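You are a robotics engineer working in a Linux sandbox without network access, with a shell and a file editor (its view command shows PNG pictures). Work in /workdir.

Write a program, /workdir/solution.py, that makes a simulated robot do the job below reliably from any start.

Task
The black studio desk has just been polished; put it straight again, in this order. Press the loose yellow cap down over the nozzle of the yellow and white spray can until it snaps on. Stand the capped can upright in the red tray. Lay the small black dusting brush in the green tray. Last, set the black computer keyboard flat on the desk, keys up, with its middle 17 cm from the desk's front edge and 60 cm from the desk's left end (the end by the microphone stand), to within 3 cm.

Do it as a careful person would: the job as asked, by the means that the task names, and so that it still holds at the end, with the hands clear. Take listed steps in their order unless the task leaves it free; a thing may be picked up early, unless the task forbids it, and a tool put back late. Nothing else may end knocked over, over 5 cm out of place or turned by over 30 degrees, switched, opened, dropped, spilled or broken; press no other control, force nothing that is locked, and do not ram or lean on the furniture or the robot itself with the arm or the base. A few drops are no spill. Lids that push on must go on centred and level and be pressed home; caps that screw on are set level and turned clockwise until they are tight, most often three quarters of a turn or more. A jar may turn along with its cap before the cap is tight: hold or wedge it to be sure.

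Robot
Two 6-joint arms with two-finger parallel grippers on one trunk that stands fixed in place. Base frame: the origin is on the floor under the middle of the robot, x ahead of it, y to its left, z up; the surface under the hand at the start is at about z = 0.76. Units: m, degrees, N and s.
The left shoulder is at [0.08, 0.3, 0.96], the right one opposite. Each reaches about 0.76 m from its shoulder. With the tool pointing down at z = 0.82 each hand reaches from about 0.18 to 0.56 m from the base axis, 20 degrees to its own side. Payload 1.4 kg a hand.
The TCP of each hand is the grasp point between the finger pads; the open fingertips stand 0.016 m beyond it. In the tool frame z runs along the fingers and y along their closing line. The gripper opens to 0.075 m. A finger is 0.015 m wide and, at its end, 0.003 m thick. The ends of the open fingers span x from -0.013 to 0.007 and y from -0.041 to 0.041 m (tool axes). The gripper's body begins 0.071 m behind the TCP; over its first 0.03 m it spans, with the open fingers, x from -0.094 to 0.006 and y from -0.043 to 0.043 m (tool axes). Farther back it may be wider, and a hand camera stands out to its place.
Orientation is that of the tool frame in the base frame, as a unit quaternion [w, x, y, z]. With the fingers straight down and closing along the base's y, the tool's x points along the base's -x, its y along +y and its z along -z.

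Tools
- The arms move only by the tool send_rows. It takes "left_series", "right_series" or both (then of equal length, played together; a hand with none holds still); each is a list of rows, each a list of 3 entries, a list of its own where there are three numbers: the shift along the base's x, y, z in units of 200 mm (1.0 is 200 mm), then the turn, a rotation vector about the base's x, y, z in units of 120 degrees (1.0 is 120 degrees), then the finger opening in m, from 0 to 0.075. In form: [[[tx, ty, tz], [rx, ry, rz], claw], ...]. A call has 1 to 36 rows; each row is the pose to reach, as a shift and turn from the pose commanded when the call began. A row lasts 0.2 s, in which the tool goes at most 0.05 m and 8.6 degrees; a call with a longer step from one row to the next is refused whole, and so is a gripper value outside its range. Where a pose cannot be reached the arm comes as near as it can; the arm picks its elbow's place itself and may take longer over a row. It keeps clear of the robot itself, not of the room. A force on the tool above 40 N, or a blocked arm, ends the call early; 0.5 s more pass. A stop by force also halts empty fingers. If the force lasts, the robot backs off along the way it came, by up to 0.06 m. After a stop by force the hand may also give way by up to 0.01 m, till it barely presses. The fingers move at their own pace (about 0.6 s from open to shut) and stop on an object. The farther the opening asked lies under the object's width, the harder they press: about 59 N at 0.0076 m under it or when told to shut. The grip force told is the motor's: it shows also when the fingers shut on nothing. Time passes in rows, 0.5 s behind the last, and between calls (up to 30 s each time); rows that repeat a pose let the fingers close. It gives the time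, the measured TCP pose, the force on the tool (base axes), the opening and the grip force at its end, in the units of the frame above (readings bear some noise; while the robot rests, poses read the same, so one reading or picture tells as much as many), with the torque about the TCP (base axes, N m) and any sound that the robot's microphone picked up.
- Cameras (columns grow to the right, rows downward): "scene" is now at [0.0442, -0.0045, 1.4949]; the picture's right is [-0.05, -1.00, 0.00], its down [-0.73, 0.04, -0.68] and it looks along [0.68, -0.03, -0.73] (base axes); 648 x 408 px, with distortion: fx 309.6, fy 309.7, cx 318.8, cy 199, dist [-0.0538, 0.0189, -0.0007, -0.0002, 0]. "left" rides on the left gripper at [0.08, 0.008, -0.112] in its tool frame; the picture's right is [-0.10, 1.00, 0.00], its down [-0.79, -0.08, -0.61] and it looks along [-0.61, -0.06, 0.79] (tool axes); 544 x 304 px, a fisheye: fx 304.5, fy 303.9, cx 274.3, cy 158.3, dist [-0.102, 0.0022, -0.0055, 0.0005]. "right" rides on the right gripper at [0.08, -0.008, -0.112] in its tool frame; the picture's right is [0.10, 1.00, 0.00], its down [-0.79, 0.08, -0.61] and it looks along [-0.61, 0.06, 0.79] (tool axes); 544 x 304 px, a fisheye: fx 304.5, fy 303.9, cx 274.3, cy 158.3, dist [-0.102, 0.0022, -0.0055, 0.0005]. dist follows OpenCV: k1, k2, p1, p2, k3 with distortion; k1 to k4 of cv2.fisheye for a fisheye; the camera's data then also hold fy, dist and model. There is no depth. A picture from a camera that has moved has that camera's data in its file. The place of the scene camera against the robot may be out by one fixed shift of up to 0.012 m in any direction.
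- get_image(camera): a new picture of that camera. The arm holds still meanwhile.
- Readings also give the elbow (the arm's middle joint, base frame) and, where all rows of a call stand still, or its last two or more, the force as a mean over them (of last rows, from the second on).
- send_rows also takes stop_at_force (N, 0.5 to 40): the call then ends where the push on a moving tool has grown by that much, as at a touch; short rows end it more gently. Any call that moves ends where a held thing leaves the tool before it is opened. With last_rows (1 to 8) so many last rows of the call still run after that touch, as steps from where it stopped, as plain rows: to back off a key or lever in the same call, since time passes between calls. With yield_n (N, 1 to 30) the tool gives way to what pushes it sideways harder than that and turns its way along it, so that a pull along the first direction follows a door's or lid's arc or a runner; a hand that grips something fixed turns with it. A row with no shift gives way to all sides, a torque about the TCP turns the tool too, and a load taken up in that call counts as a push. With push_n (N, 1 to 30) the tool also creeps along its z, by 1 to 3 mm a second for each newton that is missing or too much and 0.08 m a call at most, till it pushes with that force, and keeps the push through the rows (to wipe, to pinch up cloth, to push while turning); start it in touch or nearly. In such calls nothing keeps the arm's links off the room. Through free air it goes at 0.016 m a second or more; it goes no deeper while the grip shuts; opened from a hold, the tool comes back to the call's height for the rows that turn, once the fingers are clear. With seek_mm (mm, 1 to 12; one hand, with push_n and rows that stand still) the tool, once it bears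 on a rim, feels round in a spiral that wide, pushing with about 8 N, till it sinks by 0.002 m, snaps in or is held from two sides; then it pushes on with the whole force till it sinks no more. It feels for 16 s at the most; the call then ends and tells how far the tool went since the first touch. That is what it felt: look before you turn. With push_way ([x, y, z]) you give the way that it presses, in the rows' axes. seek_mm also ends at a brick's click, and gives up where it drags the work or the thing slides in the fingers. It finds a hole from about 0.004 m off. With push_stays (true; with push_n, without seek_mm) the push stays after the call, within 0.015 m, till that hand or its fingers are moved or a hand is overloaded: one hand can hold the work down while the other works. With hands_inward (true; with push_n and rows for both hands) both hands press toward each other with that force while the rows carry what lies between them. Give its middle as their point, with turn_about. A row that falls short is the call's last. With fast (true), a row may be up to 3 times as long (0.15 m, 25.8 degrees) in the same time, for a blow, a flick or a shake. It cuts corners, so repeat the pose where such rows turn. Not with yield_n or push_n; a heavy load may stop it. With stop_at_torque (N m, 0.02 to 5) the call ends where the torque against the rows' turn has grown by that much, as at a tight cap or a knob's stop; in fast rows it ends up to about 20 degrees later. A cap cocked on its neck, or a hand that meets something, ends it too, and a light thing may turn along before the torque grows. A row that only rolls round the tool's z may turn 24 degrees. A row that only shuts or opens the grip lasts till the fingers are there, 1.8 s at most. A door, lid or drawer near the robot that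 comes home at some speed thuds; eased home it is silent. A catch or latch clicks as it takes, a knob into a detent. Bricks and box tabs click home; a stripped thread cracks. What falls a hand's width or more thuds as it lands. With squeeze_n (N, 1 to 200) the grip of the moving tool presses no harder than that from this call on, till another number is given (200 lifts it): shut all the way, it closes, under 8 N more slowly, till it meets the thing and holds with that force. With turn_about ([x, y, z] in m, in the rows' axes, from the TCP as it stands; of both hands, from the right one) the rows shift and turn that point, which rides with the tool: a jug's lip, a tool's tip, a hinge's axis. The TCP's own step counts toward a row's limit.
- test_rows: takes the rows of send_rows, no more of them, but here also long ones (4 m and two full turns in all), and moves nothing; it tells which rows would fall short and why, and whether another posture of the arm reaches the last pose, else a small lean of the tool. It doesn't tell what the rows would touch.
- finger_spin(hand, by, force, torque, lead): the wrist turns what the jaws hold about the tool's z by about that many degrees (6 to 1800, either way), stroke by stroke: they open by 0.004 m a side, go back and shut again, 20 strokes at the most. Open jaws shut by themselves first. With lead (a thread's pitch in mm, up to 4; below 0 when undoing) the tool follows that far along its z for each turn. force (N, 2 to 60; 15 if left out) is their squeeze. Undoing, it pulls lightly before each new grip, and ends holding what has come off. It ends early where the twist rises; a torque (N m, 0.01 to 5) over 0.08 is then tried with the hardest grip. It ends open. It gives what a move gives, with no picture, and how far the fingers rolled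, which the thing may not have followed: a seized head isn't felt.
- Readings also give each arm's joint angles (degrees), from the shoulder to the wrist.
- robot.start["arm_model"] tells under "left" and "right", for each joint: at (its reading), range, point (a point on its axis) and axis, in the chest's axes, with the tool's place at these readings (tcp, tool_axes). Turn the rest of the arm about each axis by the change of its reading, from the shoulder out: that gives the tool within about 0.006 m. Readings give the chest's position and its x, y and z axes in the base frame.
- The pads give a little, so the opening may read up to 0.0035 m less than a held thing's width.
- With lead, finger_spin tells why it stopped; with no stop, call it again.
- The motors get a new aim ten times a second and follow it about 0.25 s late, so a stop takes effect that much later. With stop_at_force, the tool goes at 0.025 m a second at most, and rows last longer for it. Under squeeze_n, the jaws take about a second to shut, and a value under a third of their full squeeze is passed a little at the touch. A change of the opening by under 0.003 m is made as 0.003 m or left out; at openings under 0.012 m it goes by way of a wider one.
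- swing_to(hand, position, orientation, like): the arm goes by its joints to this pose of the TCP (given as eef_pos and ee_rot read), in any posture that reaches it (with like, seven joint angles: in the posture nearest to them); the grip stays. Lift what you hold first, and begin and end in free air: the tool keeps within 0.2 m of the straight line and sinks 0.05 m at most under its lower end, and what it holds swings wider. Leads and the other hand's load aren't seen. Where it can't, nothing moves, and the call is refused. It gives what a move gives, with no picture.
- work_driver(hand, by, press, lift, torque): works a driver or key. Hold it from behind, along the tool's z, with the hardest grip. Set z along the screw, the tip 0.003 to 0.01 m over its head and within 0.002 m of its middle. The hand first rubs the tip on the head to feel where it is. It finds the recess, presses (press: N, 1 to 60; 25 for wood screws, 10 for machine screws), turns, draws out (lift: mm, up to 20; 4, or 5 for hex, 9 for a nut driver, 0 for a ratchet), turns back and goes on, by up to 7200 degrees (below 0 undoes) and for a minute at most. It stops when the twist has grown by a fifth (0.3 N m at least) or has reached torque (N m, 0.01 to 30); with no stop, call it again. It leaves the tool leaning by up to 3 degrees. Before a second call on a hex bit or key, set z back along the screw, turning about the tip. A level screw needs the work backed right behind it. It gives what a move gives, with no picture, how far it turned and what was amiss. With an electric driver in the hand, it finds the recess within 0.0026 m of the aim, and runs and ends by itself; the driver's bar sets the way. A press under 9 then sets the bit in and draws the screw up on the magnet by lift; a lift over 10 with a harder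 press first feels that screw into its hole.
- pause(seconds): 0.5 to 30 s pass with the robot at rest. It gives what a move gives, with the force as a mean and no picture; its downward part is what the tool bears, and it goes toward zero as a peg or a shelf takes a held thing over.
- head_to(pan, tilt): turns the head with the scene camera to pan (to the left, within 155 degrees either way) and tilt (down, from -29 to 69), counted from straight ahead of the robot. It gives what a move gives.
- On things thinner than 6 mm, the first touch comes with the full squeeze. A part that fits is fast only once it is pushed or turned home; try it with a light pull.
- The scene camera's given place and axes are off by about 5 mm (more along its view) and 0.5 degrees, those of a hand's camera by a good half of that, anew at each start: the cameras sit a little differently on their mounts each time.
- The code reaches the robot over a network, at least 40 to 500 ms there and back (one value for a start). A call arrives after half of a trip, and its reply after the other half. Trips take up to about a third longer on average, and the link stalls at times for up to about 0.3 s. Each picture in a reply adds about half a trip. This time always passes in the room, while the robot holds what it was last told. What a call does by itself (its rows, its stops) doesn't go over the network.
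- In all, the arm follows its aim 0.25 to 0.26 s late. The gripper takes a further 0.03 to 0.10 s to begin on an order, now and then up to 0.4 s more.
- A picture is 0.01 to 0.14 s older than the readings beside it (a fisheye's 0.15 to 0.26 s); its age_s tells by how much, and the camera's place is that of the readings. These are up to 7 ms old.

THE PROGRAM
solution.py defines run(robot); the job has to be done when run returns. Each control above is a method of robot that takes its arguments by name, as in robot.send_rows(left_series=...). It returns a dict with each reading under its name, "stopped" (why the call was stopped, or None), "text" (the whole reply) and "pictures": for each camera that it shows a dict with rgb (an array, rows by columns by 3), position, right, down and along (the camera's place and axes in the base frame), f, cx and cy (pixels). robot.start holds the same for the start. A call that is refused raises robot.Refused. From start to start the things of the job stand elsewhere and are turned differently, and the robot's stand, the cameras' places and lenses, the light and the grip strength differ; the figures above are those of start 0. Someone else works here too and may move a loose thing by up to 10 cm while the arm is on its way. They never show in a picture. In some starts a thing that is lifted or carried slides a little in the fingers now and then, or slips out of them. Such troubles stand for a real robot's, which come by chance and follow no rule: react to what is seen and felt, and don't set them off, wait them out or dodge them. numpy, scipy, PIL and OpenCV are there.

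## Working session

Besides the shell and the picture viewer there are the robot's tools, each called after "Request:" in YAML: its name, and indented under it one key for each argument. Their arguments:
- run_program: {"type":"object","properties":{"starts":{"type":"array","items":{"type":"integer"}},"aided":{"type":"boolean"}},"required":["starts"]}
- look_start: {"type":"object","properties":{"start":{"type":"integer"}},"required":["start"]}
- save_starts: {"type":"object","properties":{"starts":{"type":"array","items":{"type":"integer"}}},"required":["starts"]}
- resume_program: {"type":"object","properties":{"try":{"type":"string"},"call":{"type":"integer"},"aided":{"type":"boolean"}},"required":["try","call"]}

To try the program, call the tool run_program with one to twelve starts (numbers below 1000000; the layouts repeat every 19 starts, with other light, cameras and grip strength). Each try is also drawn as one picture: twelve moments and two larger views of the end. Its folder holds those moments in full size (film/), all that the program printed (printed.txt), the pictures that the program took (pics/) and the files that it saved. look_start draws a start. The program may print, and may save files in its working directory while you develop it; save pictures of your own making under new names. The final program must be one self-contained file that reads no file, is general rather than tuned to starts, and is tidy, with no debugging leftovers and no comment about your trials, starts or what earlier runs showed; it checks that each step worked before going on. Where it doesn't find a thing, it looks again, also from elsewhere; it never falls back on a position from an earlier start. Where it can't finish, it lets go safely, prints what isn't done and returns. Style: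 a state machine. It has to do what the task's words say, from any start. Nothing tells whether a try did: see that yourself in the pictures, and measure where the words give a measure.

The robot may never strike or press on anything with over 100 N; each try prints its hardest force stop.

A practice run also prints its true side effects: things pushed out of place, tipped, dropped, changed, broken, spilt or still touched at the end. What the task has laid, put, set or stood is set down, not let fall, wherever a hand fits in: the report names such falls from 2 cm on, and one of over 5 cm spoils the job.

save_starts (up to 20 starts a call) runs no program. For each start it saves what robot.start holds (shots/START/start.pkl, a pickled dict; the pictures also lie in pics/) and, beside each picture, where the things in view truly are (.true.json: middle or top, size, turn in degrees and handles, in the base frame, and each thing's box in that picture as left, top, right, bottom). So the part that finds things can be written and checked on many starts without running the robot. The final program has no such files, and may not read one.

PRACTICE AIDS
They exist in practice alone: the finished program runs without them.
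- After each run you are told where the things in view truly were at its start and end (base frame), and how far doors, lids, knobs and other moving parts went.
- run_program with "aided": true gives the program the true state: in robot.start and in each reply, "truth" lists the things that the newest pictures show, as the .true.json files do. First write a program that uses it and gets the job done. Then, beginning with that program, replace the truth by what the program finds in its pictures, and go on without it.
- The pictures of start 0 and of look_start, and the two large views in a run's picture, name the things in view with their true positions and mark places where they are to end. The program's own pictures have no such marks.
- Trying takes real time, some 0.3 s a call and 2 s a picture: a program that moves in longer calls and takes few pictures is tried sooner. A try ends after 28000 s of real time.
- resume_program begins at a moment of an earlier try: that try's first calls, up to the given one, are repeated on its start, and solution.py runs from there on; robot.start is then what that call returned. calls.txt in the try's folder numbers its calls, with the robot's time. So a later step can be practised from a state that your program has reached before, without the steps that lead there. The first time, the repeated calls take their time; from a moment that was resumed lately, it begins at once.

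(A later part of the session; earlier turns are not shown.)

```bash
cd /workdir/dev && cat p3_shapes.py p4_find.py p5_body.py p6_room.py
```

```text
# ---------------------------------------------------------------- the things' shapes

def lattice(x, y, z):
    return block(np.atleast_1d(x), np.atleast_1d(y), np.atleast_1d(z))


class Mark:
    """Places on a thing where a layer reads `full` when the thing is there and `none` when it
    is not; with `across`, the layer's fall over that vector at each place."""

    def __init__(self, layer, none, full, points, across=None):
        self.layer, self.none, self.full = layer, none, full
        self.points = points if across is None else points - np.array(across) / 2
        self.against = None if across is None else points + np.array(across) / 2


class Shape:
    """A convex solid whose origin is the middle of its underside. It is searched for by its
    marks, in steps of `step` m and `yaw_step` degrees, and found where the likeness reaches
    `sure`; a round shape is turned to face the eye along its x. Its edges then fix its pose,
    and confirm it if the share `enough` of them lies on edges of the picture."""
    is_round, is_black = False, False
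    step, yaw_step, sure, enough = 0.003, 10.0, 0.8, 0.6
    play = spread(0.005, 0.005, 4.0, 4.0)  # how far it may move in the fingers between two looks, in the tool's axes
    marks = ()

    def __init__(self, solid):
        self.solid = solid
        self.parts = [solid]
        self.skin = solid[::3] if self.is_round else skin(solid, max(0.012, np.ptp(solid) / 10))
        self.low, self.high = solid.min(0), solid.max(0)
        self.reach = np.hypot(*solid[:, :2].T).max()

    def marks_from(self, eye):
        return self.marks

    def distance(self, points):
        """How far points, in the shape's own frame, lie outside it."""
        beyond = np.maximum(self.low - points, points - self.high)
        if self.is_round:
            beyond = np.c_[np.hypot(*points[:, :2].T) - self.reach, beyond[:, 2]]
        return np.linalg.norm(np.maximum(beyond, 0), axis=1) + np.minimum(beyond.max(1), 0)


def sides(x, y, z):
    """Points on the four sides of a rectangle, as (points, outward direction) pairs."""
    along = lambda half: np.linspace(-0.8, 0.8, int(np.clip(half / 0.005, 3, 10))) * half
    return ([(lattice(s * x, along(y), z), np.array([s, 0.0, 0.0])) for s in (-1, 1)]
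            + [(lattice(along(x), s * y, z), np.array([0.0, s, 0.0])) for s in (-1, 1)])


def rectangle_edges(x, y, z, corner, *style, **more):
    edges = []
    for s in (-1, 1):
        edges.append(line_edge((s * x, corner - y, z), (s * x, y - corner, z), (s, 0, 0), *style, **more))
        edges.append(line_edge((corner - x, s * y, z), (x - corner, s * y, z), (0, s, 0), *style, **more))
    return edges


def yellow_outline(solid, eye):
    """The cap's outline, less its top where that is seen so flatly that it shines white."""
    outline, top = outline_edge(solid, eye, "yellow", 12), solid[:, 2].max()
    grazing = eye[2] - top < 0.55 * np.hypot(*eye[:2])
    return outline.only(outline.points[:, 2] < top - 0.006) if grazing else outline


class Cap(Shape):
    """Fingers that close along its y flatten it to `width`."""
    is_round = True
    radius, top_radius, height, corner = 0.0279, 0.0275, 0.0517, 0.0036
    pinched, propped = 0.0522, 0.0565  # its width in the fingers: in free air, and over the can's collar

    def __init__(self, width=2 * radius):
        arc = np.radians([0, 30, 60, 90])
        rounding = np.c_[self.top_radius - self.corner * (1 - np.cos(arc)),
                         self.height - self.corner * (1 - np.sin(arc))]
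        super().__init__(lathe([(self.radius, 0.0), *rounding]) * [1, width / 2 / self.radius, 1])
        r, h = self.radius, self.height
        rim = np.array([[0, r, h / 2], [0, -r, h / 2], [0, r, h / 4], [0, -r, h / 4], [r, 0, 0], [-r, 0, h]])
        self.marks = [Mark("yellowish", 45, 85, lathe([(0.017, h / 2)], 8)),
                      Mark("yellowish", 10, 50, rim, 0.5 * rim * [1, 1, 0])]

    def edges(self, eye):
        return [yellow_outline(self.solid, eye)]


class Can(Shape):
    is_round = True
    radius, foot, band, shoulder, seat, height = 0.0278, 0.0024, 0.1543, 0.1609, 0.1645, 0.195

    def __init__(self):
        self.body = lathe([(self.radius, self.foot), (self.radius, self.shoulder)])
        super().__init__(np.vstack([self.body, lathe([(0.023, 0.172), (0.016, 0.184), (0.008, self.height)])]))
        flanks = lattice(0, (-self.radius, self.radius), (0.08, 0.11, 0.14))
        front = np.array([self.radius * level(a) for a in (-35, 0, 35)])
        self.marks = [Mark("pale", 0, 30, flanks, 0.6 * flanks * [0, 1, 0]),
                      Mark("pale", 85, 125, np.vstack([front + 0.11 * UP, front + 0.14 * UP])),
                      Mark("yellowish", 5, 35, front + 0.1485 * UP, -0.018 * UP)]

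    def edges(self, eye):
        outline = outline_edge(self.body, eye, "pale", 10, count=120)
        return [outline.only(outline.points[:, 2] < self.shoulder - 0.002),
                arc_edge(self.radius, self.band, eye, UP, "white", 20, weight=2.0)]


class CappedCan(Shape):
    is_round = True
    radius, height = Can.radius, Can.seat + Cap.height

    def __init__(self):
        self.can, self.top = Can(), Cap().solid + Can.seat * UP
        super().__init__(np.vstack([self.can.body, self.top]))
        self.marks = self.can.marks + [Mark("yellowish", 45, 85, lathe([(0.017, Can.seat + 0.024)], 8))]

    def edges(self, eye):
        cap = yellow_outline(self.top, eye)
        return self.can.edges(eye) + [cap.only(cap.points[:, 2] > Can.seat + 0.003)]


class Tray(Shape):
    """Its x runs along its length; length and width are the inner ones."""
    step = 0.004
    wall, height, floor = 0.0045, 0.0256, 0.003

    def __init__(self, length, width, colour):
        self.length, self.width, self.colour = length, width, colour
        x, y = length / 2 + self.wall, width / 2 + self.wall
        super().__init__(block((-x, x), (-y, y), (0, self.height)))
        self.parts = ([block((s * x, s * length / 2), (-y, y), (0, self.height)) for s in (-1, 1)]
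                      + [block((-x, x), (s * y, s * width / 2), (0, self.height)) for s in (-1, 1)])
        inside = np.vstack([points for points, _ in sides(x - 0.008, y - 0.008, 0.012)])
        rim = sides(x + 0.002, y + 0.002, 0.012)
        self.marks = [Mark(colour, 25, 55, inside),
                      Mark(colour, 10, 45, np.vstack([p for p, _ in rim]),
                           np.vstack([0.028 * out + 0 * p for p, out in rim]))]

    def edges(self, eye):
        """The outline, less the foot of the long walls, where a label may be."""
        outline = outline_edge(self.solid, eye, self.colour, 10)
        return [outline.only((outline.points[:, 2] > 0.002) | (np.abs(outline.points[:, 1]) < self.width / 2))]

    def spare(self, points):
        """How far points, in the tray's own frame, keep inside its walls."""
        return float((np.array([self.length, self.width]) / 2 - np.abs(points[:, :2])).min())


class Brush(Shape):
    """Its x runs along its length; `roll` is its turn about that from standing on its tufts."""
    is_black = True
    enough = 0.55
    near = 0.26  # from within this distance, the outline of its stock shows
    play = np.r_[0.003, 0.002, 0.003, np.radians([1.0, 3.0, 1.0])]

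    def __init__(self, roll):
        ball = lathe([(0.005 * np.cos(a), 0.005 * np.sin(a)) for a in np.radians(np.arange(-90, 91, 22.5))], 16)
        stock = np.vstack([corner + ball for corner in block((-0.045, 0.045), (-0.0087, 0.0087), (0.018, 0.029))])
        tufts = block((-0.045, 0.045), (-0.0094, 0.0094), (0.0005, 0.013))
        self.roll, rolled = roll, turn([np.radians(roll), 0, 0])
        _, self.width, self.height = np.abs(rolled @ [0.1, 0.028, 0.034])
        self.stock, self.tufts = ((part - 0.017 * UP) @ rolled.T + self.height / 2 * UP for part in (stock, tufts))
        super().__init__(block((-0.05, 0.05), (-self.width / 2, self.width / 2), (0, self.height)))

    def stock_outline(self, eye):
        return outline_edge(self.stock, eye, "any", 2.5, count=100, reach=0.003)

    def edges(self, eye):
        tufts = unhidden(outline_edge(self.tufts, eye, "sandy", 4, count=50, reach=0.004), self.stock, eye)
        stock = unhidden(self.stock_outline(eye), self.tufts, eye)
        return [tufts, stock] if np.linalg.norm(eye) < self.near else [tufts]


FALLEN_BRUSHES = {roll: Brush(roll) for roll in (90, -90, 180)}


class UprightBrush(Brush):
    """Its even back is lighter than its flanks and its shadow."""
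    step, yaw_step, enough = 0.002, 4.0, 0.7
    back = (0.049, 0.013, 0.034)

    def __init__(self):
        super().__init__(0)
        spine = lattice(np.linspace(-0.038, 0.038, 7), 0, self.height)
        self.marks = [Mark("colourful", 85, 60, spine[::3]), Mark("shade", 310, 290, spine[::3]),
                      Mark("rough", 3.0, 1.5, spine)]

    def marks_from(self, eye):
        marks = list(self.marks)
        for points, out in sides(*self.back):
            contrast = (4, 26) if eye @ out > 0.25 * eye[2] else (0, 8)
            marks += [Mark("plain", *contrast, part, 0.006 * out) for part in np.array_split(points, 2 if out[1] else 1)]
        return marks

    def edges(self, eye):
        """From afar or from the side, its back; near by and end on, the outline of its stock,
        the shine along its end and the tufts below."""
        if np.linalg.norm(eye) > self.near or abs(eye[0]) < abs(eye[1]) + 0.06:
            from_above = eye[2] > 0.8 * np.hypot(*eye[:2])
            return rectangle_edges(*self.back, 0.004, "plain", 3, step=0.003, reach=0.004) if from_above else []
        end = np.array([np.sign(eye[0]), 1, 1])

        def piece(a, b, outward, *style):
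            return line_edge(a * end, b * end, outward * end, *style, step=0.0007, reach=0.003)

        edges = [self.stock_outline(eye),
                 piece((0.0488, -0.008, 0.0322), (0.0488, 0.008, 0.0322), (1, 0, -1), "shade", 4)]
        if eye[2] < 2.4 * (abs(eye[0]) - 0.045):
            edges.append(piece((0.045, -0.007, 0.0007), (0.045, 0.007, 0.0007), -UP, "tufts", 2.5))
            edges += [piece((0.045, y, 0.002), (0.045, y, 0.006), (0, y, 0), "tufts", 2.5) for y in (-0.0094, 0.0094)]
        return edges


class Tufts(Shape):
    """What shows from afar of a brush that has fallen on its side or on its back: a sandy bar."""
    is_black = True
    yaw_step, enough = 4.0, 0.3
    width, height = 0.015, 0.028

    def __init__(self):
        super().__init__(block((-0.045, 0.045), (-self.width / 2, self.width / 2), (0, self.height)))
        self.bar = block((-0.045, 0.045), (-self.width / 2, self.width / 2), (0.014, self.height))
        self.marks = [Mark("sandy", 9, 22, lattice(np.linspace(0.005, 0.035, 4) * end, 0.01 * side, 0.022),
                           (0, 0.02 * side, 0)) for end in (-1, 1) for side in (-1, 1)]
        self.marks += [Mark("sandy", 9, 22, lattice(0.05 * end, (-0.002, 0.002), 0.022), (0.026 * end, 0, 0))
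                       for end in (-1, 1)]

    def edges(self, eye):
        return [outline_edge(self.bar, eye, "sandy", 4, count=50)]


class Keyboard(Shape):
    """Its y runs along its length; `plate` is the height of its body, `height` that of its keys."""
    is_black = True
    step, yaw_step = 0.004, 2.0
    depth, length, plate, height = 0.142, 0.442, 0.016, 0.029

    def __init__(self):
        x, y = self.depth / 2, self.length / 2
        super().__init__(block((-x, x), (-y, y), (0, self.height)))
        keys = lattice((-0.04, 0, 0.04), np.linspace(-0.195, 0.195, 9), self.plate)
        self.marks = [Mark("busy", 2, 4.5, keys)]
        self.marks += [Mark("busy", 4.5, 2.5, lattice((-0.03, 0, 0.03), end * (y + 0.025), self.plate)) for end in (-1, 1)]
        self.marks += [Mark("shade", -4, 10, points, 0.012 * out) for points, out in sides(x, y, self.plate)]

    def edges(self, eye):
        return rectangle_edges(self.depth / 2, self.length / 2, self.plate, 0.01, "shade", 4, step=0.008, reach=0.011)


class Desk(Shape):
    """Its origin is the top's front left corner: the top lies toward +x and -y."""
    is_black = True
    yaw_step, sure = 0.5, 0.7
    height = 0.0

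    def __init__(self):
        super().__init__(block((0, 0.4), (-1.3, 0), (-0.02, 0)))
        self.parts = []
        end = lattice(np.linspace(0.02, 0.2, 10), 0, 0)
        self.marks = [Mark("shade", 0, 15, lattice(0, np.linspace(-1.2, -0.1, 30), 0), (-0.008, 0, 0)),
                      Mark("shade", 0, -25, end, (0, 0.016, 0)),
                      Mark("shade", 305, 280, lattice((0.05, 0.1, 0.15, 0.2), (-0.02, -0.04, -0.07, -0.1), 0))]

    def edges(self, eye):
        return [line_edge((0, -1.3, 0), (0, -0.05, 0), (-1, 0, 0), "shade", 6, step=0.015),
                line_edge((0.01, 0, 0), (0.22, 0, 0), (0, -1, 0), "shade", 12, step=0.008)]


# ---------------------------------------------------------------- searching a picture

class Match:
    """How like a shape the picture is at a pose (0 to 1), and what share of it is in sight."""

    def __init__(self, pose, likeness, in_sight):
        self.pose, self.likeness, self.in_sight = pose, float(likeness), float(in_sight)
        self.merit = self.likeness * min(1.0, 0.6 + self.in_sight)


def search(view, shape, mask, middle, reach, yaws):
    """The best match among upright poses within reach (along x and y) of the middle."""
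    reach = np.broadcast_to(reach, 2)
    tiles = np.ceil(reach / max(0.09, np.ptp(shape.solid[:, 1]))).astype(int)
    x, y = [(np.arange(n) * 2 + 1 - n) * r / n for n, r in zip(tiles, reach)]
    return max((search_tile(view, shape, mask, middle + offset, reach / tiles, yaws) for offset in lattice(x, y, 0)),
               key=lambda match: match.merit)


def search_tile(view, shape, mask, middle, reach, yaws):
    step, eye = shape.step, view.lens.p - middle
    nx, ny = np.ceil(reach / step).astype(int)
    rim = int((shape.reach + 0.03) / step)
    ground = np.stack(np.meshgrid(np.arange(-nx - rim, nx + rim + 1), np.arange(-ny - rim, ny + rim + 1), [0],
                                  indexing="ij"), -1)[:, :, 0] * step + middle
    plans = {}

    def read(layer, point):
        """The layer, and whether it is in sight, where this point lies at each of the poses."""
        key = (layer, round(point[2], 4))
        if key not in plans:
            pixels = view.project(ground + point[2] * UP)
            plans[key] = sample(view.layer(layer), pixels), (sample(mask, pixels) > 0.99).astype(np.float32)
        i, j = np.round(point[:2] / step).astype(int) + rim
        return [plan[i:i + 2 * nx + 1, j:j + 2 * ny + 1] for plan in plans[key]]

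    best = (-1.0, None)
    for yaw in [heading(eye)] if shape.is_round else yaws:
        axes, likeness, in_sight = about_z(yaw), 1.0, 0.0
        marks = shape.marks_from(eye @ axes)
        for mark in marks:
            total = seen = 0.0
            for k, point in enumerate(mark.points @ axes.T):
                value, clear = read(mark.layer, point)
                if mark.against is not None:
                    other, also = read(mark.layer, axes @ mark.against[k])
                    value, clear = value - other, clear * also
                total = total + clear * np.clip((value - mark.none) / (mark.full - mark.none), 0, 1)
                seen = seen + clear
            doubt = 0.25 * (len(mark.points) - seen)
            likeness = likeness * (0.03 + 0.97 * (total + 0.7 * doubt) / (seen + doubt))
            in_sight = in_sight + seen / len(mark.points) / len(marks)
        likeness = likeness ** (1 / len(marks))
        merit = cv2.GaussianBlur(likeness * np.minimum(1, 0.6 + in_sight), (0, 0), 0.6)
        i, j = np.unravel_index(merit.argmax(), merit.shape)
        if merit[i, j] > best[0]:
            best = (merit[i, j], Match(Pose(ground[i + rim, j + rim], axes), likeness[i, j], in_sight[i, j]))
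    return best[1]


# ---------------------------------------------------------------- the robot's own shape

FINGER = [(0.016, -0.013, 0.003), (-0.012, -0.026, 0.008), (-0.031, -0.046, 0.014),
          (-0.050, -0.094, 0.023), (-0.071, -0.094, 0.025)]  # sections: z, least x, thickness
PALM = block((-0.094, 0.009), (-0.045, 0.045), (-0.101, -0.061))
ROLL_MOTOR = block((-0.075, -0.013), (-0.031, 0.031), (-0.2, -0.101))
BRACKET = block((-0.013, 0.07), (-0.014, 0.014), (-0.136, -0.118))
HAND_CAMERA = block((0.066, 0.102), (-0.024, 0.024), (-0.138, -0.1))
WRIST_CENTRE = np.array([-0.044, 0.0, -0.166])  # in the tool's frame
WRIST = [block((-0.091, -0.031), (-0.031, 0.031), (-0.07, 0.031)),  # in the wrist's frame: its motor
         block((-0.036, 0.036), (-0.045, 0.045), (-0.114, -0.04))]  # and its hinge
WRIST_SKIN = np.vstack([skin(solid) for solid in WRIST])


def finger_solids(opening):
    sections = [block((x, 0.007), (opening / 2, opening / 2 + thick), (z,)) for z, x, thick in FINGER]
    return [np.vstack(pair) * [1, side, 1] for side in (-1, 1) for pair in zip(sections, sections[1:])]


def hand_solids(opening):
    return finger_solids(opening) + [PALM, ROLL_MOTOR, BRACKET, HAND_CAMERA]


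@functools.lru_cache(maxsize=None)
def hand_skin(opening):
    return np.vstack([skin(solid) for solid in hand_solids(opening)])


def link_solids(joints):
    """Hulls round an arm's links, from the places of its joints."""
    ball = lathe([(0.035, -0.055), (0.065, 0.0), (0.035, 0.055)], 8)
    lifted = [0.6 * joints[2] + 0.4 * joints[3] + 0.045 * UP + ball]
    return ([np.vstack([a + ball, b + ball]) for a, b in zip(joints[:2], joints[1:3])]
            + [np.vstack([joints[2] + ball, joints[3] + 0.75 * ball] + lifted),
               np.vstack([joints[3] + 0.7 * ball, joints[4] + 0.7 * ball])])


# ---------------------------------------------------------------- what is known of the room

EQUIPMENT = [Shape(block((0.39, 0.9), (-2.0, 0.3), (0, 0.8))),  # in the desk's frame: the shelf,
             Shape(block((0.22, 0.9), (-2.0, -1.35), (0, 0.21))),  # the instruments on the right,
             Shape(block((-0.1, 0.9), (0.03, 0.5), (-0.7, 0.8)))]  # the microphone stand
STAND = Shape(block((-0.3, 0.158), (-0.43, 0.43), (0, 0.857)))  # what the robot keeps free round its stand
LEVEL_SHIFTS = lattice(np.arange(-12, 13), np.arange(-12, 13), 0) * 0.001  # by which the brush is sought,
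SLIDES = lattice(np.arange(-4, 5), np.arange(-4, 5), np.arange(-18, 5)) * 0.0015  # and a thing in the fingers


class Trouble(Exception):
    """A step did not go as it should."""


class Room:
    """The desk and the job's things, by name, where the pictures last showed them."""

    def __init__(self):
        self.things, self.earlier = {}, {}

    def forget(self):
        self.earlier.update(self.things)
        self.things = {}

    def __getitem__(self, name):
        if name not in self.things:
            raise Trouble(f"the {name} is not to be seen")
        return self.things[name]

    def __contains__(self, name):
        return name in self.things

    @property
    def small(self):
        return [name for name in self.things if name not in ("desk", "keyboard")]

    def match(self, name, shape, views, middle, reach, turn_range=90.0):
        """Searches the pictures, less the other things, for an upright shape within reach and
        turn_range of the pose `middle`; returns what is most like it."""
        yaws, matches = middle.yaw + np.arange(-turn_range, turn_range, shape.yaw_step), []
        beside_trays = shape.is_black and middle.p[2] < DESK_Z + Tray.floor / 2
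        others = [thing for other, thing in self.things.items() if other != name]
        for view in views:
            mask = view.free.copy()
            for other in others:
                for part in other.shape.parts if beside_trays or not isinstance(other.shape, Tray) else ():
                    view.paint_hull(mask, other.pose.apply(part), 0, 1)
            matches.append(search(view, shape, mask, middle.p, reach, yaws))
        best = max(matches, key=lambda match: match.merit)
        return Thing(shape, best.pose, best.merit)

    def keep(self, name, *matches):
        """Takes the best of the matches for the thing, or forgets it if none is good enough."""
        self.things.pop(name, None)
        best = max(matches, key=lambda thing: thing.merit)
        if best.merit >= best.shape.sure:
            self.things[name] = best
        return name in self

    def find(self, name, *how):
        return self.keep(name, self.match(name, *how))

    def find_tray(self, name, shape, views, *area):
        """Partly hidden, a tray may fit two ways round: then it counts as turned as it was before."""
        best = self.match(name, shape, views, *area)
        if name in self.earlier:
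            as_before = self.match(name, shape, views, self.earlier[name].pose, 0.012, 10.0)
            best = as_before if as_before.merit > max(best.merit - 0.05, shape.sure) else best
        self.keep(name, best)

    def tell_how_brush_lies(self, view):
        """From a near view of a fallen brush's tufts, finds where its stock is."""
        tufts, options = self.things.pop("brush"), []
        others, view.spread = list(self.things.values()), FIXED
        for shape in FALLEN_BRUSHES.values():
            thing = Thing(shape, tufts.pose @ Pose([0, -shape.tufts[:, 1].mean(), 0]))
            _, thing.pose = best_shift(view, shape, thing.pose, sight_mask(view, thing, others), LEVEL_SHIFTS)
            thing.prior, thing.spread = thing.pose, spread(0.003, 0.0, 0.0, 4.0)
            fit([view], [thing], others)
            options.append(thing)
        self.things["brush"] = max(options, key=lambda thing: thing.in_sight(view) * (thing.support(view) - 0.5))
        self.options = options

    def line_up(self, view):
        """Brings a hand's picture of unknown error roughly onto the coloured things."""
        coloured = [Thing(thing.shape, thing.pose) for thing in self.things.values() if not thing.shape.is_black]
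        fit([view], coloured, reaches=(0.045, 0.032, 0.022, 0.015, 0.01, 0.006))

    def follow_slide(self, name, view):
        """Where a held thing's edges show plainly that it has slid or swung in the fingers, follows it."""
        thing = self[name]
        mask = sight_mask(view, thing, self.things.values())
        stayed, _ = best_shift(view, thing.shape, thing.pose, mask, SLIDES[np.abs(SLIDES).max(1) < 0.004])
        options = [(stayed + 8, thing.pose)]
        for pitch in (-14, -7, 0, 7, 14):
            swung = view.pose @ Pose(R=turn([0, np.radians(pitch), 0])) @ view.pose.inv() @ thing.pose
            merit, pose = best_shift(view, thing.shape, swung, mask, SLIDES)
            options.append((merit - 0.4 * abs(pitch), pose))
        _, thing.pose = max(options, key=lambda option: option[0])

    def refine(self, views, names, held=None, loose=0.0015):
        """Fits the cameras and the named things to the pictures. What is held rides with the last view."""
        for name in names:
            thing = self[name]
            thing.seen, thing.carrier = {}, views[-1] if name == held else None
            if thing.carrier:
                thing.prior, thing.spread = thing.carrier.pose.inv() @ thing.pose, thing.shape.play
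            else:
                yaw = 0.0 if thing.shape.is_round else min(4.0, np.degrees(0.7 * loose / thing.shape.reach))
                thing.prior, thing.spread = thing.pose, spread(loose, 0.0, 0.0, yaw)
            if isinstance(thing.shape, Brush) and np.linalg.norm(views[-1].lens.p - thing.pose.p) < Brush.near:
                mask = sight_mask(views[-1], thing, self.things.values())
                _, thing.pose = best_shift(views[-1], thing.shape, thing.pose, mask, LEVEL_SHIFTS)
        fit(views, [self[name] for name in names], [thing for name, thing in self.things.items() if name not in names])

    def shows(self, name, views):
        """Whether the pictures of the last fit show the thing where it is thought to be."""
        thing = self[name]
        return any(thing.in_sight(view) > 0.25 and thing.support(view) > thing.shape.enough for view in views)

    def lacks(self, name, views):
        """Whether they show its place plainly, and empty."""
        thing = self[name]
        return not self.shows(name, views) and any(thing.in_sight(view) > 0.8 and thing.support(view) < 0.4
                                                   for view in views)

    def clearance(self, points, ignore=()):
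        """How far the points keep from the job's things, the desk's equipment and the robot's stand."""
        nearest = STAND.distance(points).min()
        for name, thing in self.things.items():
            for shape in () if name in ignore else EQUIPMENT if name == "desk" else [thing.shape]:
                nearest = min(nearest, shape.distance(thing.pose.local(points)).min())
        return float(nearest)
```

```bash
cd /workdir/dev && cat p1_geom.py p2_vision.py
```

```text
import collections
import contextlib
import functools
import itertools

import cv2
import numpy as np
from scipy.spatial.transform import Rotation

DESK_Z = 0.76
UP = np.array([0.0, 0.0, 1.0])


# ---------------------------------------------------------------- geometry

def unit(v):
    v = np.asarray(v, float)
    return v / (np.linalg.norm(v, axis=-1, keepdims=True) + 1e-12)


def turn(vector):
    """Rotation matrix of a rotation vector in radians."""
    return cv2.Rodrigues(np.asarray(vector, float))[0]


def turn_vector(matrix):
    return Rotation.from_matrix(matrix).as_rotvec()


def about_z(degrees):
    return turn(UP * np.radians(degrees))


def turn_onto(a, b):
    """Shortest rotation that takes direction a to direction b."""
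    a, b = unit(a), unit(b)
    axis = np.cross(a, b)
    return turn(unit(axis) * np.arctan2(np.linalg.norm(axis), a @ b))


def wrap(degrees, period=360.0):
    return (degrees + period / 2) % period - period / 2


def heading(v):
    return float(np.degrees(np.arctan2(v[1], v[0])))


def off_segment(points, a, b):
    """How near the points come to the straight piece from a to b."""
    share = np.clip((np.atleast_2d(points) - a) @ (b - a) / ((b - a) @ (b - a)), 0, 1)
    return float(np.linalg.norm(points - a - share[:, None] * (b - a), axis=1).min())


def level(degrees):
    """Horizontal unit vector with this heading."""
    return about_z(degrees)[:, 0]


def tool_axes(yaw, pitch=0.0):
    """Fingers down, then swung up by pitch toward the heading yaw."""
    return about_z(yaw) @ turn([0.0, -np.radians(pitch), 0.0]) @ np.diag([-1.0, 1.0, -1.0])


class Pose:
    """A rigid placement: position p and axes R."""

    def __init__(self, p=(0, 0, 0), R=None):
        self.p = np.array(p, float)
        self.R = np.eye(3) if R is None else np.array(R, float)

    def __matmul__(self, other):
        return Pose(self.p + self.R @ other.p, self.R @ other.R)

    def inv(self):
        return Pose(-self.R.T @ self.p, self.R.T)

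    def apply(self, points):
        return np.asarray(points, float) @ self.R.T + self.p

    def local(self, points):
        return (np.asarray(points, float) - self.p) @ self.R

    def shifted(self, by):
        return Pose(self.p + by, self.R)

    def nudged(self, delta):
        """Shifted by delta[:3] and turned by delta[3:] about its own origin, in base axes."""
        return Pose(self.p + delta[:3], turn(delta[3:]) @ self.R)

    def minus(self, other):
        return np.r_[self.p - other.p, turn_vector(self.R @ other.R.T)]

    @property
    def yaw(self):
        return heading(self.R[:, 0])

    @property
    def tilt(self):
        return float(np.degrees(np.arccos(np.clip(self.R[2, 2], -1, 1))))


def on_desk(x, y, yaw=0.0):
    return Pose([x, y, DESK_Z], about_z(yaw))


def block(x, y, z):
    """Corners of the box with these coordinate ranges."""
    return np.array([[a, b, c] for a in x for b in y for c in z], float)


def skin(corners, spacing=0.012):
    """Points all over the faces of a solid with a box's eight corners."""
    corners = corners.reshape(2, 2, 2, 3)
    counts = [int(np.linalg.norm(np.diff(corners, axis=k), axis=-1).max() / spacing) + 2 for k in range(3)]
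    a, b, c = [np.linspace([1, 0], [0, 1], n) for n in counts]
    outer = np.ones(counts, bool)
    outer[1:-1, 1:-1, 1:-1] = False
    return np.einsum("ia,jb,kc,abcd->ijkd", a, b, c, corners)[outer]


def lathe(profile, count=48):
    """Surface points of a solid of revolution, from (radius, height) pairs."""
    angle = np.linspace(0, 2 * np.pi, count, endpoint=False)
    return np.concatenate([np.c_[r * np.cos(angle), r * np.sin(angle), np.full(count, z)]
                           for r, z in profile])


class Kinematics:
    """One arm's joints, from the model that the robot tells at its start."""

    def __init__(self, model, chest):
        keep = np.linalg.norm(model["axis"], axis=1) > 0.5
        self.keep = keep
        self.rest = np.array(model["at"])[keep]
        self.range = np.array(model["range"])[keep]
        self.points = np.array(model["point"])[keep] + chest
        self.axes = unit(np.array(model["axis"])[keep])
        self.tool = Pose(np.array(model["tcp"]) + chest,
                         Rotation.from_matrix(np.array(model["tool_axes"]).T).as_matrix())

    def forward(self, q):
        """The tool's pose, the joints' places and the Jacobian."""
        link, points, axes = Pose(), [], []
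        for point, axis, angle in zip(self.points, self.axes, np.radians(q - self.rest)):
            points.append(link.apply(point))
            axes.append(link.R @ axis)
            R = turn(axis * angle)
            link = link @ Pose(point - R @ point, R)
        tool, points, axes = link @ self.tool, np.array(points), np.array(axes)
        return tool, points, np.vstack([np.cross(axes, tool.p - points).T, axes.T])

    def inverse(self, goal, q=None):
        """Joint angles that reach the pose, or None."""
        q = self.rest.copy() if q is None else np.array(q, float)
        weight = np.array([1, 1, 1, 0.2, 0.2, 0.2])
        for _ in range(40):
            tool, _, jacobian = self.forward(q)
            error = goal.minus(tool) * weight
            if np.linalg.norm(error) < 5e-4:
                return q
            jacobian = jacobian * weight[:, None]
            step = np.degrees(np.linalg.solve(jacobian.T @ jacobian + 1e-4 * np.eye(6), jacobian.T @ error))
            q = np.clip(q + step * min(1.0, 25 / (np.abs(step).max() + 1e-9)), *self.range.T)
        return None


# ---------------------------------------------------------------- pictures

class Movable:
    """Something whose pose a fit may change: near `prior`, within `spread` (m and radians).
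    If it has a `carrier`, both are given in the carrier's frame."""
    carrier = None

    def __init__(self, pose, spread):
        self.pose = self.prior = pose
        self.spread = np.array(spread, float)

    def prior_equations(self, slots):
        """How far it is from its prior, and how that changes as the movers in `slots` move."""
        rows = np.zeros((6, 6 * len(slots)))
        if self.carrier is None:
            rows[:, slots[self]] = np.eye(6)
            return rows, self.pose.minus(self.prior)
        carrier, lever = self.carrier.pose, np.eye(6)
        lever[:3, 3:] = np.cross(np.eye(3), self.pose.p - carrier.p).T
        rows[:, slots[self]] = np.kron(np.eye(2), carrier.R.T)
        rows[:, slots[self.carrier]] = -rows[:, slots[self]] @ lever
        return rows, (carrier.inv() @ self.pose).minus(self.prior)


def spread(xy, z, tilt, yaw):
    return np.r_[xy, xy, z, np.radians([tilt, tilt, yaw])]


FIXED = np.zeros(6)


def lens_pose(picture):
    axes = np.array([picture["right"], picture["down"], picture["along"]], float).T
    return Pose(picture["position"], Rotation.from_matrix(axes).as_matrix())


class View(Movable):
    """A picture. Its pose is that of the camera's carrier, on which the lens sits at `mount`;
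    `told` is where the robot reads that carrier, and `free` is where the picture is of use."""

    def __init__(self, picture, mount=Pose()):
        self.mount = mount
        self.told = lens_pose(picture) @ mount.inv()
        super().__init__(self.told, FIXED)
        self.K = np.array([[picture["f"], 0, picture["cx"]],
                           [0, picture.get("fy", picture["f"]), picture["cy"]], [0, 0, 1.0]])
        self.dist = np.array(picture["dist"], float)
        self.fisheye = picture["model"] == "fisheye"
        self.rgb = np.asarray(picture["rgb"])[..., :3].astype(np.float32)
        self.free = np.zeros(self.rgb.shape[:2], np.float32)
        self.free[2:-2, 2:-2] = 1
        if self.fisheye:
            v, u = np.indices(self.free.shape)
            self.free[np.hypot(u - picture["cx"], v - picture["cy"]) > 0.88 * picture["f"]] = 0
        self.layers = {}

    @property
    def lens(self):
        return self.pose @ self.mount

    def project(self, points):
        c, d = self.lens.local(points), self.dist
        if self.fisheye:
            r = np.hypot(c[..., 0], c[..., 1]) + 1e-12
            t = np.minimum(np.arctan2(r, c[..., 2]), 1.35)
            t2 = t * t
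            k = t * (1 + t2 * (d[0] + t2 * (d[1] + t2 * (d[2] + t2 * d[3])))) / r
            x, y = c[..., 0] * k, c[..., 1] * k
        else:
            depth = np.maximum(c[..., 2], np.hypot(c[..., 0], c[..., 1]) / 1.9 + 1e-9)
            a, b = c[..., 0] / depth, c[..., 1] / depth
            r2 = a * a + b * b
            k = 1 + r2 * (d[0] + r2 * (d[1] + r2 * d[4]))
            x = a * k + 2 * d[2] * a * b + d[3] * (r2 + 2 * a * a)
            y = b * k + d[2] * (r2 + 2 * b * b) + 2 * d[3] * a * b
        return np.stack([self.K[0, 0] * x + self.K[0, 2], self.K[1, 1] * y + self.K[1, 2]], -1)

    def rays(self, pixels):
        pixels = np.asarray(pixels, float).reshape(-1, 1, 2)
        undistort = cv2.fisheye.undistortPoints if self.fisheye else cv2.undistortPoints
        flat = undistort(pixels, self.K, self.dist).reshape(-1, 2)
        return unit(np.c_[flat, np.ones(len(flat))]) @ self.lens.R.T

    def at_height(self, pixels, z):
        rays, eye = self.rays(pixels), self.lens.p
        return eye + rays * ((z - eye[2]) / np.minimum(rays[:, 2], -1e-3))[:, None]

    def layer(self, name):
        """A one-channel picture in which things of one colour are bright."""
        if name not in self.layers:
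            self.layers[name] = np.ascontiguousarray(LAYERS[name](*np.moveaxis(self.rgb, -1, 0)), np.float32)
        return self.layers[name]

    def paint_hull(self, mask, points, value, margin):
        """Fills the outline of a convex solid, widened by margin pixels."""
        ring = hull_points(points, self.lens.p)
        if ring is None:
            return
        ring = np.concatenate(np.linspace(ring, np.roll(ring, -1, 0), 6, axis=1))
        outline = [np.round(self.project(ring)).astype(np.int32)]
        cv2.fillPoly(mask, outline, value)
        if margin:
            cv2.polylines(mask, outline, True, value, 2 * margin)


def ratio(a, b):
    return 255 * a / (b + 25)


def shade(r, g, b):
    """Brightness on a scale on which equal contrasts are equal steps."""
    return 60 * np.log(0.3 * r + 0.59 * g + 0.11 * b + 8)


def colourful(r, g, b):
    most = np.maximum(np.maximum(r, g), b)
    return ratio(most - np.minimum(np.minimum(r, g), b), most)


def busy(r, g, b):
    picture = shade(r, g, b)
    return cv2.GaussianBlur(np.abs(picture - cv2.GaussianBlur(picture, (0, 0), 1.5)), (0, 0), 2)


def rough(r, g, b):
    picture = cv2.GaussianBlur(shade(r, g, b), (0, 0), 0.8)
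    return np.hypot(*np.gradient(picture))


def yellow(r, g, b):
    return np.maximum(np.minimum(r, 1.25 * g) * 0.3 + np.minimum(g, r) * 0.7 - b, 0)


def tufts(r, g, b):
    """Warmth of colour, with narrow gaps closed."""
    return cv2.morphologyEx(cv2.GaussianBlur(60 * np.log((r + 8) / (b + 8)), (0, 0), 0.8), cv2.MORPH_CLOSE, np.ones((1, 9)))


def sandy(r, g, b):
    return cv2.morphologyEx(cv2.GaussianBlur(yellow(r, g, b), (0, 0), 0.8), cv2.MORPH_CLOSE, np.ones((5, 5)))


LAYERS = {
    "shade": shade,
    "any": lambda r, g, b: cv2.GaussianBlur(35 * np.log(np.dstack([r, g, b]) + 8), (0, 0), 1.0),
    "colourful": colourful,
    "busy": busy,
    "rough": rough,
    "plain": lambda r, g, b: shade(r, g, b) - 1.5 * np.maximum(colourful(r, g, b) - 60, 0),
    "white": lambda r, g, b: np.minimum(np.minimum(r, g), b),
    "pale": lambda r, g, b: np.minimum(r, g),
    "yellow": yellow,
    "tufts": tufts,
    "sandy": sandy,
    "yellowish": lambda r, g, b: ratio(np.maximum(np.minimum(r, g) - b, 0), np.maximum(r, g)),
    "red": lambda r, g, b: ratio(np.maximum(r - np.maximum(g, b), 0), r + 25),
    "green": lambda r, g, b: ratio(np.maximum(g - 0.75 * r - 0.25 * b, 0), g + 25),
}


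def sample(image, pixels):
    """Bilinear values of an image at an array of pixel positions; 0 outside it."""
    flat = np.ascontiguousarray(pixels, np.float32).reshape(-1, 2)
    count = len(flat)
    flat = np.concatenate([flat, np.zeros((-count % 1024, 2), np.float32)]).reshape(-1, 1024, 2)
    values = cv2.remap(image, flat, None, cv2.INTER_LINEAR) if count else np.zeros((0, 1024) + image.shape[2:])
    return values.reshape((-1,) + image.shape[2:])[:count].reshape(pixels.shape[:-1] + image.shape[2:])


def hull_points(points, eye):
    """The points of a convex solid that form its outline as seen from eye, in order."""
    ahead = unit(points.mean(0) - eye)
    c = (points - eye) @ turn_onto(UP, ahead)
    if c[:, 2].min() < 1e-3:
        return None
    return points[cv2.convexHull((1000 * c[:, :2] / c[:, 2:]).astype(np.float32), returnPoints=False)[:, 0]]


# ---------------------------------------------------------------- edges and fitting

class Edge:
    """Points along an edge of a thing. In the named layer it is brighter, by `contrast` or more,
    on the side away from `outward`. It is not sought farther off than `reach`."""

    def __init__(self, points, tangents, outward, layer, contrast, weight=1.0, reach=0.06):
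        self.points = points
        self.tangents = np.broadcast_to(tangents, points.shape)
        self.outward = np.broadcast_to(outward, points.shape)
        self.layer, self.contrast, self.weight, self.reach = layer, contrast, weight, reach

    def only(self, keep):
        return Edge(self.points[keep], self.tangents[keep], self.outward[keep],
                    self.layer, self.contrast, self.weight, self.reach)

    def in_picture(self, view, pose):
        """The points in the base frame, their pixels and the outward normals there."""
        world = pose.apply(self.points)
        pixels = view.project(world)
        along = unit(view.project(world + 1e-4 * self.tangents @ pose.R.T) - pixels)
        normal = along[:, ::-1] * [1, -1]
        out = view.project(world + 1e-4 * self.outward @ pose.R.T) - pixels
        return world, pixels, normal * np.where((normal * out).sum(1) < 0, -1, 1)[:, None]


def line_edge(a, b, outward, *style, step=0.004, **more):
    a, b = np.array(a, float), np.array(b, float)
    count = max(2, int(np.linalg.norm(b - a) / step))
    return Edge(a + ((np.arange(count) + 0.5) / count)[:, None] * (b - a), unit(b - a), outward, *style, **more)


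def arc_edge(radius, z, eye, outward, *style, half=62, **more):
    """The part of a ring round the z axis that faces the eye."""
    angle = np.radians(heading(eye) + np.linspace(-half, half, 17))
    c, s = np.cos(angle), np.sin(angle)
    return Edge(np.c_[radius * c, radius * s, np.full_like(c, z)], np.c_[-s, c, 0 * c], outward, *style, **more)


def outline_edge(solid, eye, *style, count=80, **more):
    ring = hull_points(solid, eye)
    if ring is None:
        return Edge(np.zeros((0, 3)), UP, UP, *style, **more)
    ring = np.vstack([ring, ring[:1]])
    length = np.r_[0, np.cumsum(np.linalg.norm(np.diff(unit(ring - eye), axis=0), axis=1))]
    at = (np.arange(count) + 0.5) / count * length[-1]
    i = np.searchsorted(length, at) - 1
    part = (at - length[i]) / (length[i + 1] - length[i])
    points = ring[i] + part[:, None] * (ring[i + 1] - ring[i])
    return Edge(points, unit(ring[i + 1] - ring[i]), unit(points - solid.mean(0)), *style, **more)


def unhidden(edge, box, eye):
    """The part of an edge that a box does not hide from the eye."""
    rays = edge.points[:, None] + np.linspace(0.002, 0.05, 17)[:, None] * unit(eye - edge.points)[:, None]
    return edge.only(~((rays > box.min(0)) & (rays < box.max(0))).all(2).any(1))


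class Thing(Movable):
    """A shape at a pose, found with some `merit`. After a fit, `seen` holds for each view the
    shares of its edges that were in sight and that lay on edges of the picture."""

    def __init__(self, shape, pose, merit=1.0):
        super().__init__(pose, FIXED)
        self.shape, self.merit = shape, merit
        self.seen = {}

    def support(self, view):
        return self.seen.get(view, (0.0, 0.0))[1]

    def in_sight(self, view):
        return self.seen.get(view, (0.0, 0.0))[0]


def sight_mask(view, thing, things):
    """Where in the picture neither the robot, nor a nearer thing, nor one of its colour hides this thing."""
    mask, eye = view.free.copy(), view.lens.p
    for other in things:
        if other is not thing and thing.pose.p[2] < other.pose.p[2] + 0.1:
            above = other.pose.p[2] > thing.pose.p[2] + 0.01 or other.shape.height > 3 * thing.shape.height
            margin = other.shape.reach + thing.shape.reach if above else 0.0
            alike = thing.shape.is_round and other.shape.is_round and abs(thing.pose.p[2] - other.pose.p[2]) < 0.1
            for part in other.shape.parts:
                part = other.pose.apply(part)
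                nearer = np.hypot(*(part.mean(0) - eye)[:2]) < np.hypot(*(thing.pose.p - eye)[:2]) + min(margin, 0.1)
                if nearer or alike:
                    view.paint_hull(mask, part, 0, 2)
    return mask


def falls(inside, outside):
    """By how much a layer falls from inside to outside; in a layer of colours, by how much it differs."""
    return inside - outside if inside.ndim == 2 else np.linalg.norm(inside - outside, axis=2)


def best_shift(view, shape, pose, mask, shifts):
    """The shift of a pose at which the shape's edges lie best on the picture's, the shorter
    the better. Returns about how many of their points do so, and the shifted pose."""
    merit = -400 * np.linalg.norm(shifts, axis=1)
    for edge in shape.edges(pose.local(view.lens.p)):
        world, _, normal = edge.in_picture(view, pose)
        pixels = view.project(world + shifts[:, None])
        fall = falls(*(sample(view.layer(edge.layer), pixels + side * normal) for side in (-2, 2)))
        fits = np.where(sample(mask, pixels) > 0.99, np.clip(fall / (5 * edge.contrast), 0, 1), 0.4)
        merit += edge.weight * fits.sum(1)
    return merit.max(), pose.shifted(shifts[merit.argmax()])


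def match_edge(view, pose, edge, mask, reach):
    """Seeks each point's edge within reach pixels along its normal."""
    world, pixels, normal = edge.in_picture(view, pose)
    steps = np.arange(-reach - 1.5, reach + 1.75, 0.5)
    line = pixels[:, None] + steps[None, :, None] * normal[:, None]
    values, clear = sample(view.layer(edge.layer), line), sample(mask, line) > 0.99
    fall, clear = falls(values[:, :-4], values[:, 4:]), clear[:, :-4] & clear[:, 4:]
    peak = (fall[:, 1:-1] >= fall[:, :-2]) & (fall[:, 1:-1] > fall[:, 2:]) & clear[:, 1:-1]
    places = steps[3:-3]
    merit = peak * np.sqrt(np.maximum(fall[:, 1:-1], 0)) * np.exp(-0.5 * (places / (1.2 * reach)) ** 2)
    best, rows = merit.argmax(1), np.arange(len(world))
    before, top, after = fall[rows, best], fall[rows, best + 1], fall[rows, best + 2]
    offset = places[best] + 0.25 * (before - after) / np.minimum(before - 2 * top + after, -1e-6)
    visible = clear[:, clear.shape[1] // 2]
    found = visible & (merit[rows, best] > 0) & (top > edge.contrast)
    strength = np.clip(top / (2.5 * edge.contrast), 0, 1) * found
    return world, pixels, normal, np.where(found, offset, 0.0), strength, visible


def edge_equations(view, thing, things, reach):
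    """How a thing's edges miss the picture's, and how that changes as the thing or the view moves.
    Edges are sought within reach m."""
    mask, found, total, in_sight, on_edge = sight_mask(view, thing, things), [], 1e-9, 0, 0
    scale = view.K[0, 0] / np.linalg.norm(thing.pose.apply(thing.shape.high * UP) - view.lens.p)
    for edge in thing.shape.edges(thing.pose.local(view.lens.p)):
        if not len(edge.points):
            continue
        span = int(np.clip(round(min(reach, edge.reach) * scale), 2, 45))
        world, pixels, normal, offset, strength, visible = match_edge(view, thing.pose, edge, mask, span)
        total, in_sight = total + len(world), in_sight + visible.sum()
        on_edge += ((strength > 0) & (np.abs(offset) < max(1.25, 0.001 * scale))).sum()
        slope = ((view.project(world[:, None] + 1e-4 * np.eye(3)) - pixels[:, None]) * normal[:, None]).sum(2) / 1e-4
        found.append(np.c_[slope, np.cross(world - thing.pose.p, slope), -slope, np.cross(slope, world - view.pose.p),
                           offset, strength * edge.weight, np.full(len(world), span)])
    thing.seen[view] = (in_sight / total, on_edge / max(in_sight, 1))
    return np.concatenate(found or [np.zeros((0, 15))])


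def fit(views, things, scenery=(), reaches=(0.016, 0.011, 0.007, 0.004, 0.002, 0.001, 0.001)):
    """Moves the free poses of views and things until the things' edges lie on the pictures'.
    The scenery only hides them."""
    movers = list(views) + list(things)
    slot = {m: slice(6 * i, 6 * i + 6) for i, m in enumerate(movers)}
    spreads = np.concatenate([m.spread for m in movers])
    free = spreads > 0
    for reach in reaches:
        table = [np.zeros((0, len(spreads) + 3))]
        for view, thing in itertools.product(views, things):
            equations = edge_equations(view, thing, [*things, *scenery], reach)
            rows = np.zeros((len(equations), len(spreads) + 3))
            rows[:, slot[thing]], rows[:, slot[view]], rows[:, -3:] = np.split(equations, [6, 12], axis=1)
            table.append(rows)
        table = np.concatenate(table)
        rows, (offsets, weights, pixels) = table[:, :-3][:, free], table[:, -3:].T
        ties, away = (np.concatenate(parts)[free] for parts in zip(*(m.prior_equations(slot) for m in movers)))
        ties, away, step = ties[:, free] / spreads[free, None], away / spreads[free], np.zeros(free.sum())
        for width in (1.0, 0.5, 0.3, 0.25, 0.25):
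            w = weights / (0.7 + 0.25 * pixels) ** 2 / (1 + ((offsets - rows @ step) / (width * pixels)) ** 2) ** 1.5
            step = np.linalg.solve(rows.T @ (rows * w[:, None]) + ties.T @ ties, rows.T @ (w * offsets) - ties.T @ away)
        delta = np.zeros(len(spreads))
        delta[free] = step
        for m in movers:
            m.pose = m.pose.nudged(delta[slot[m]])
```

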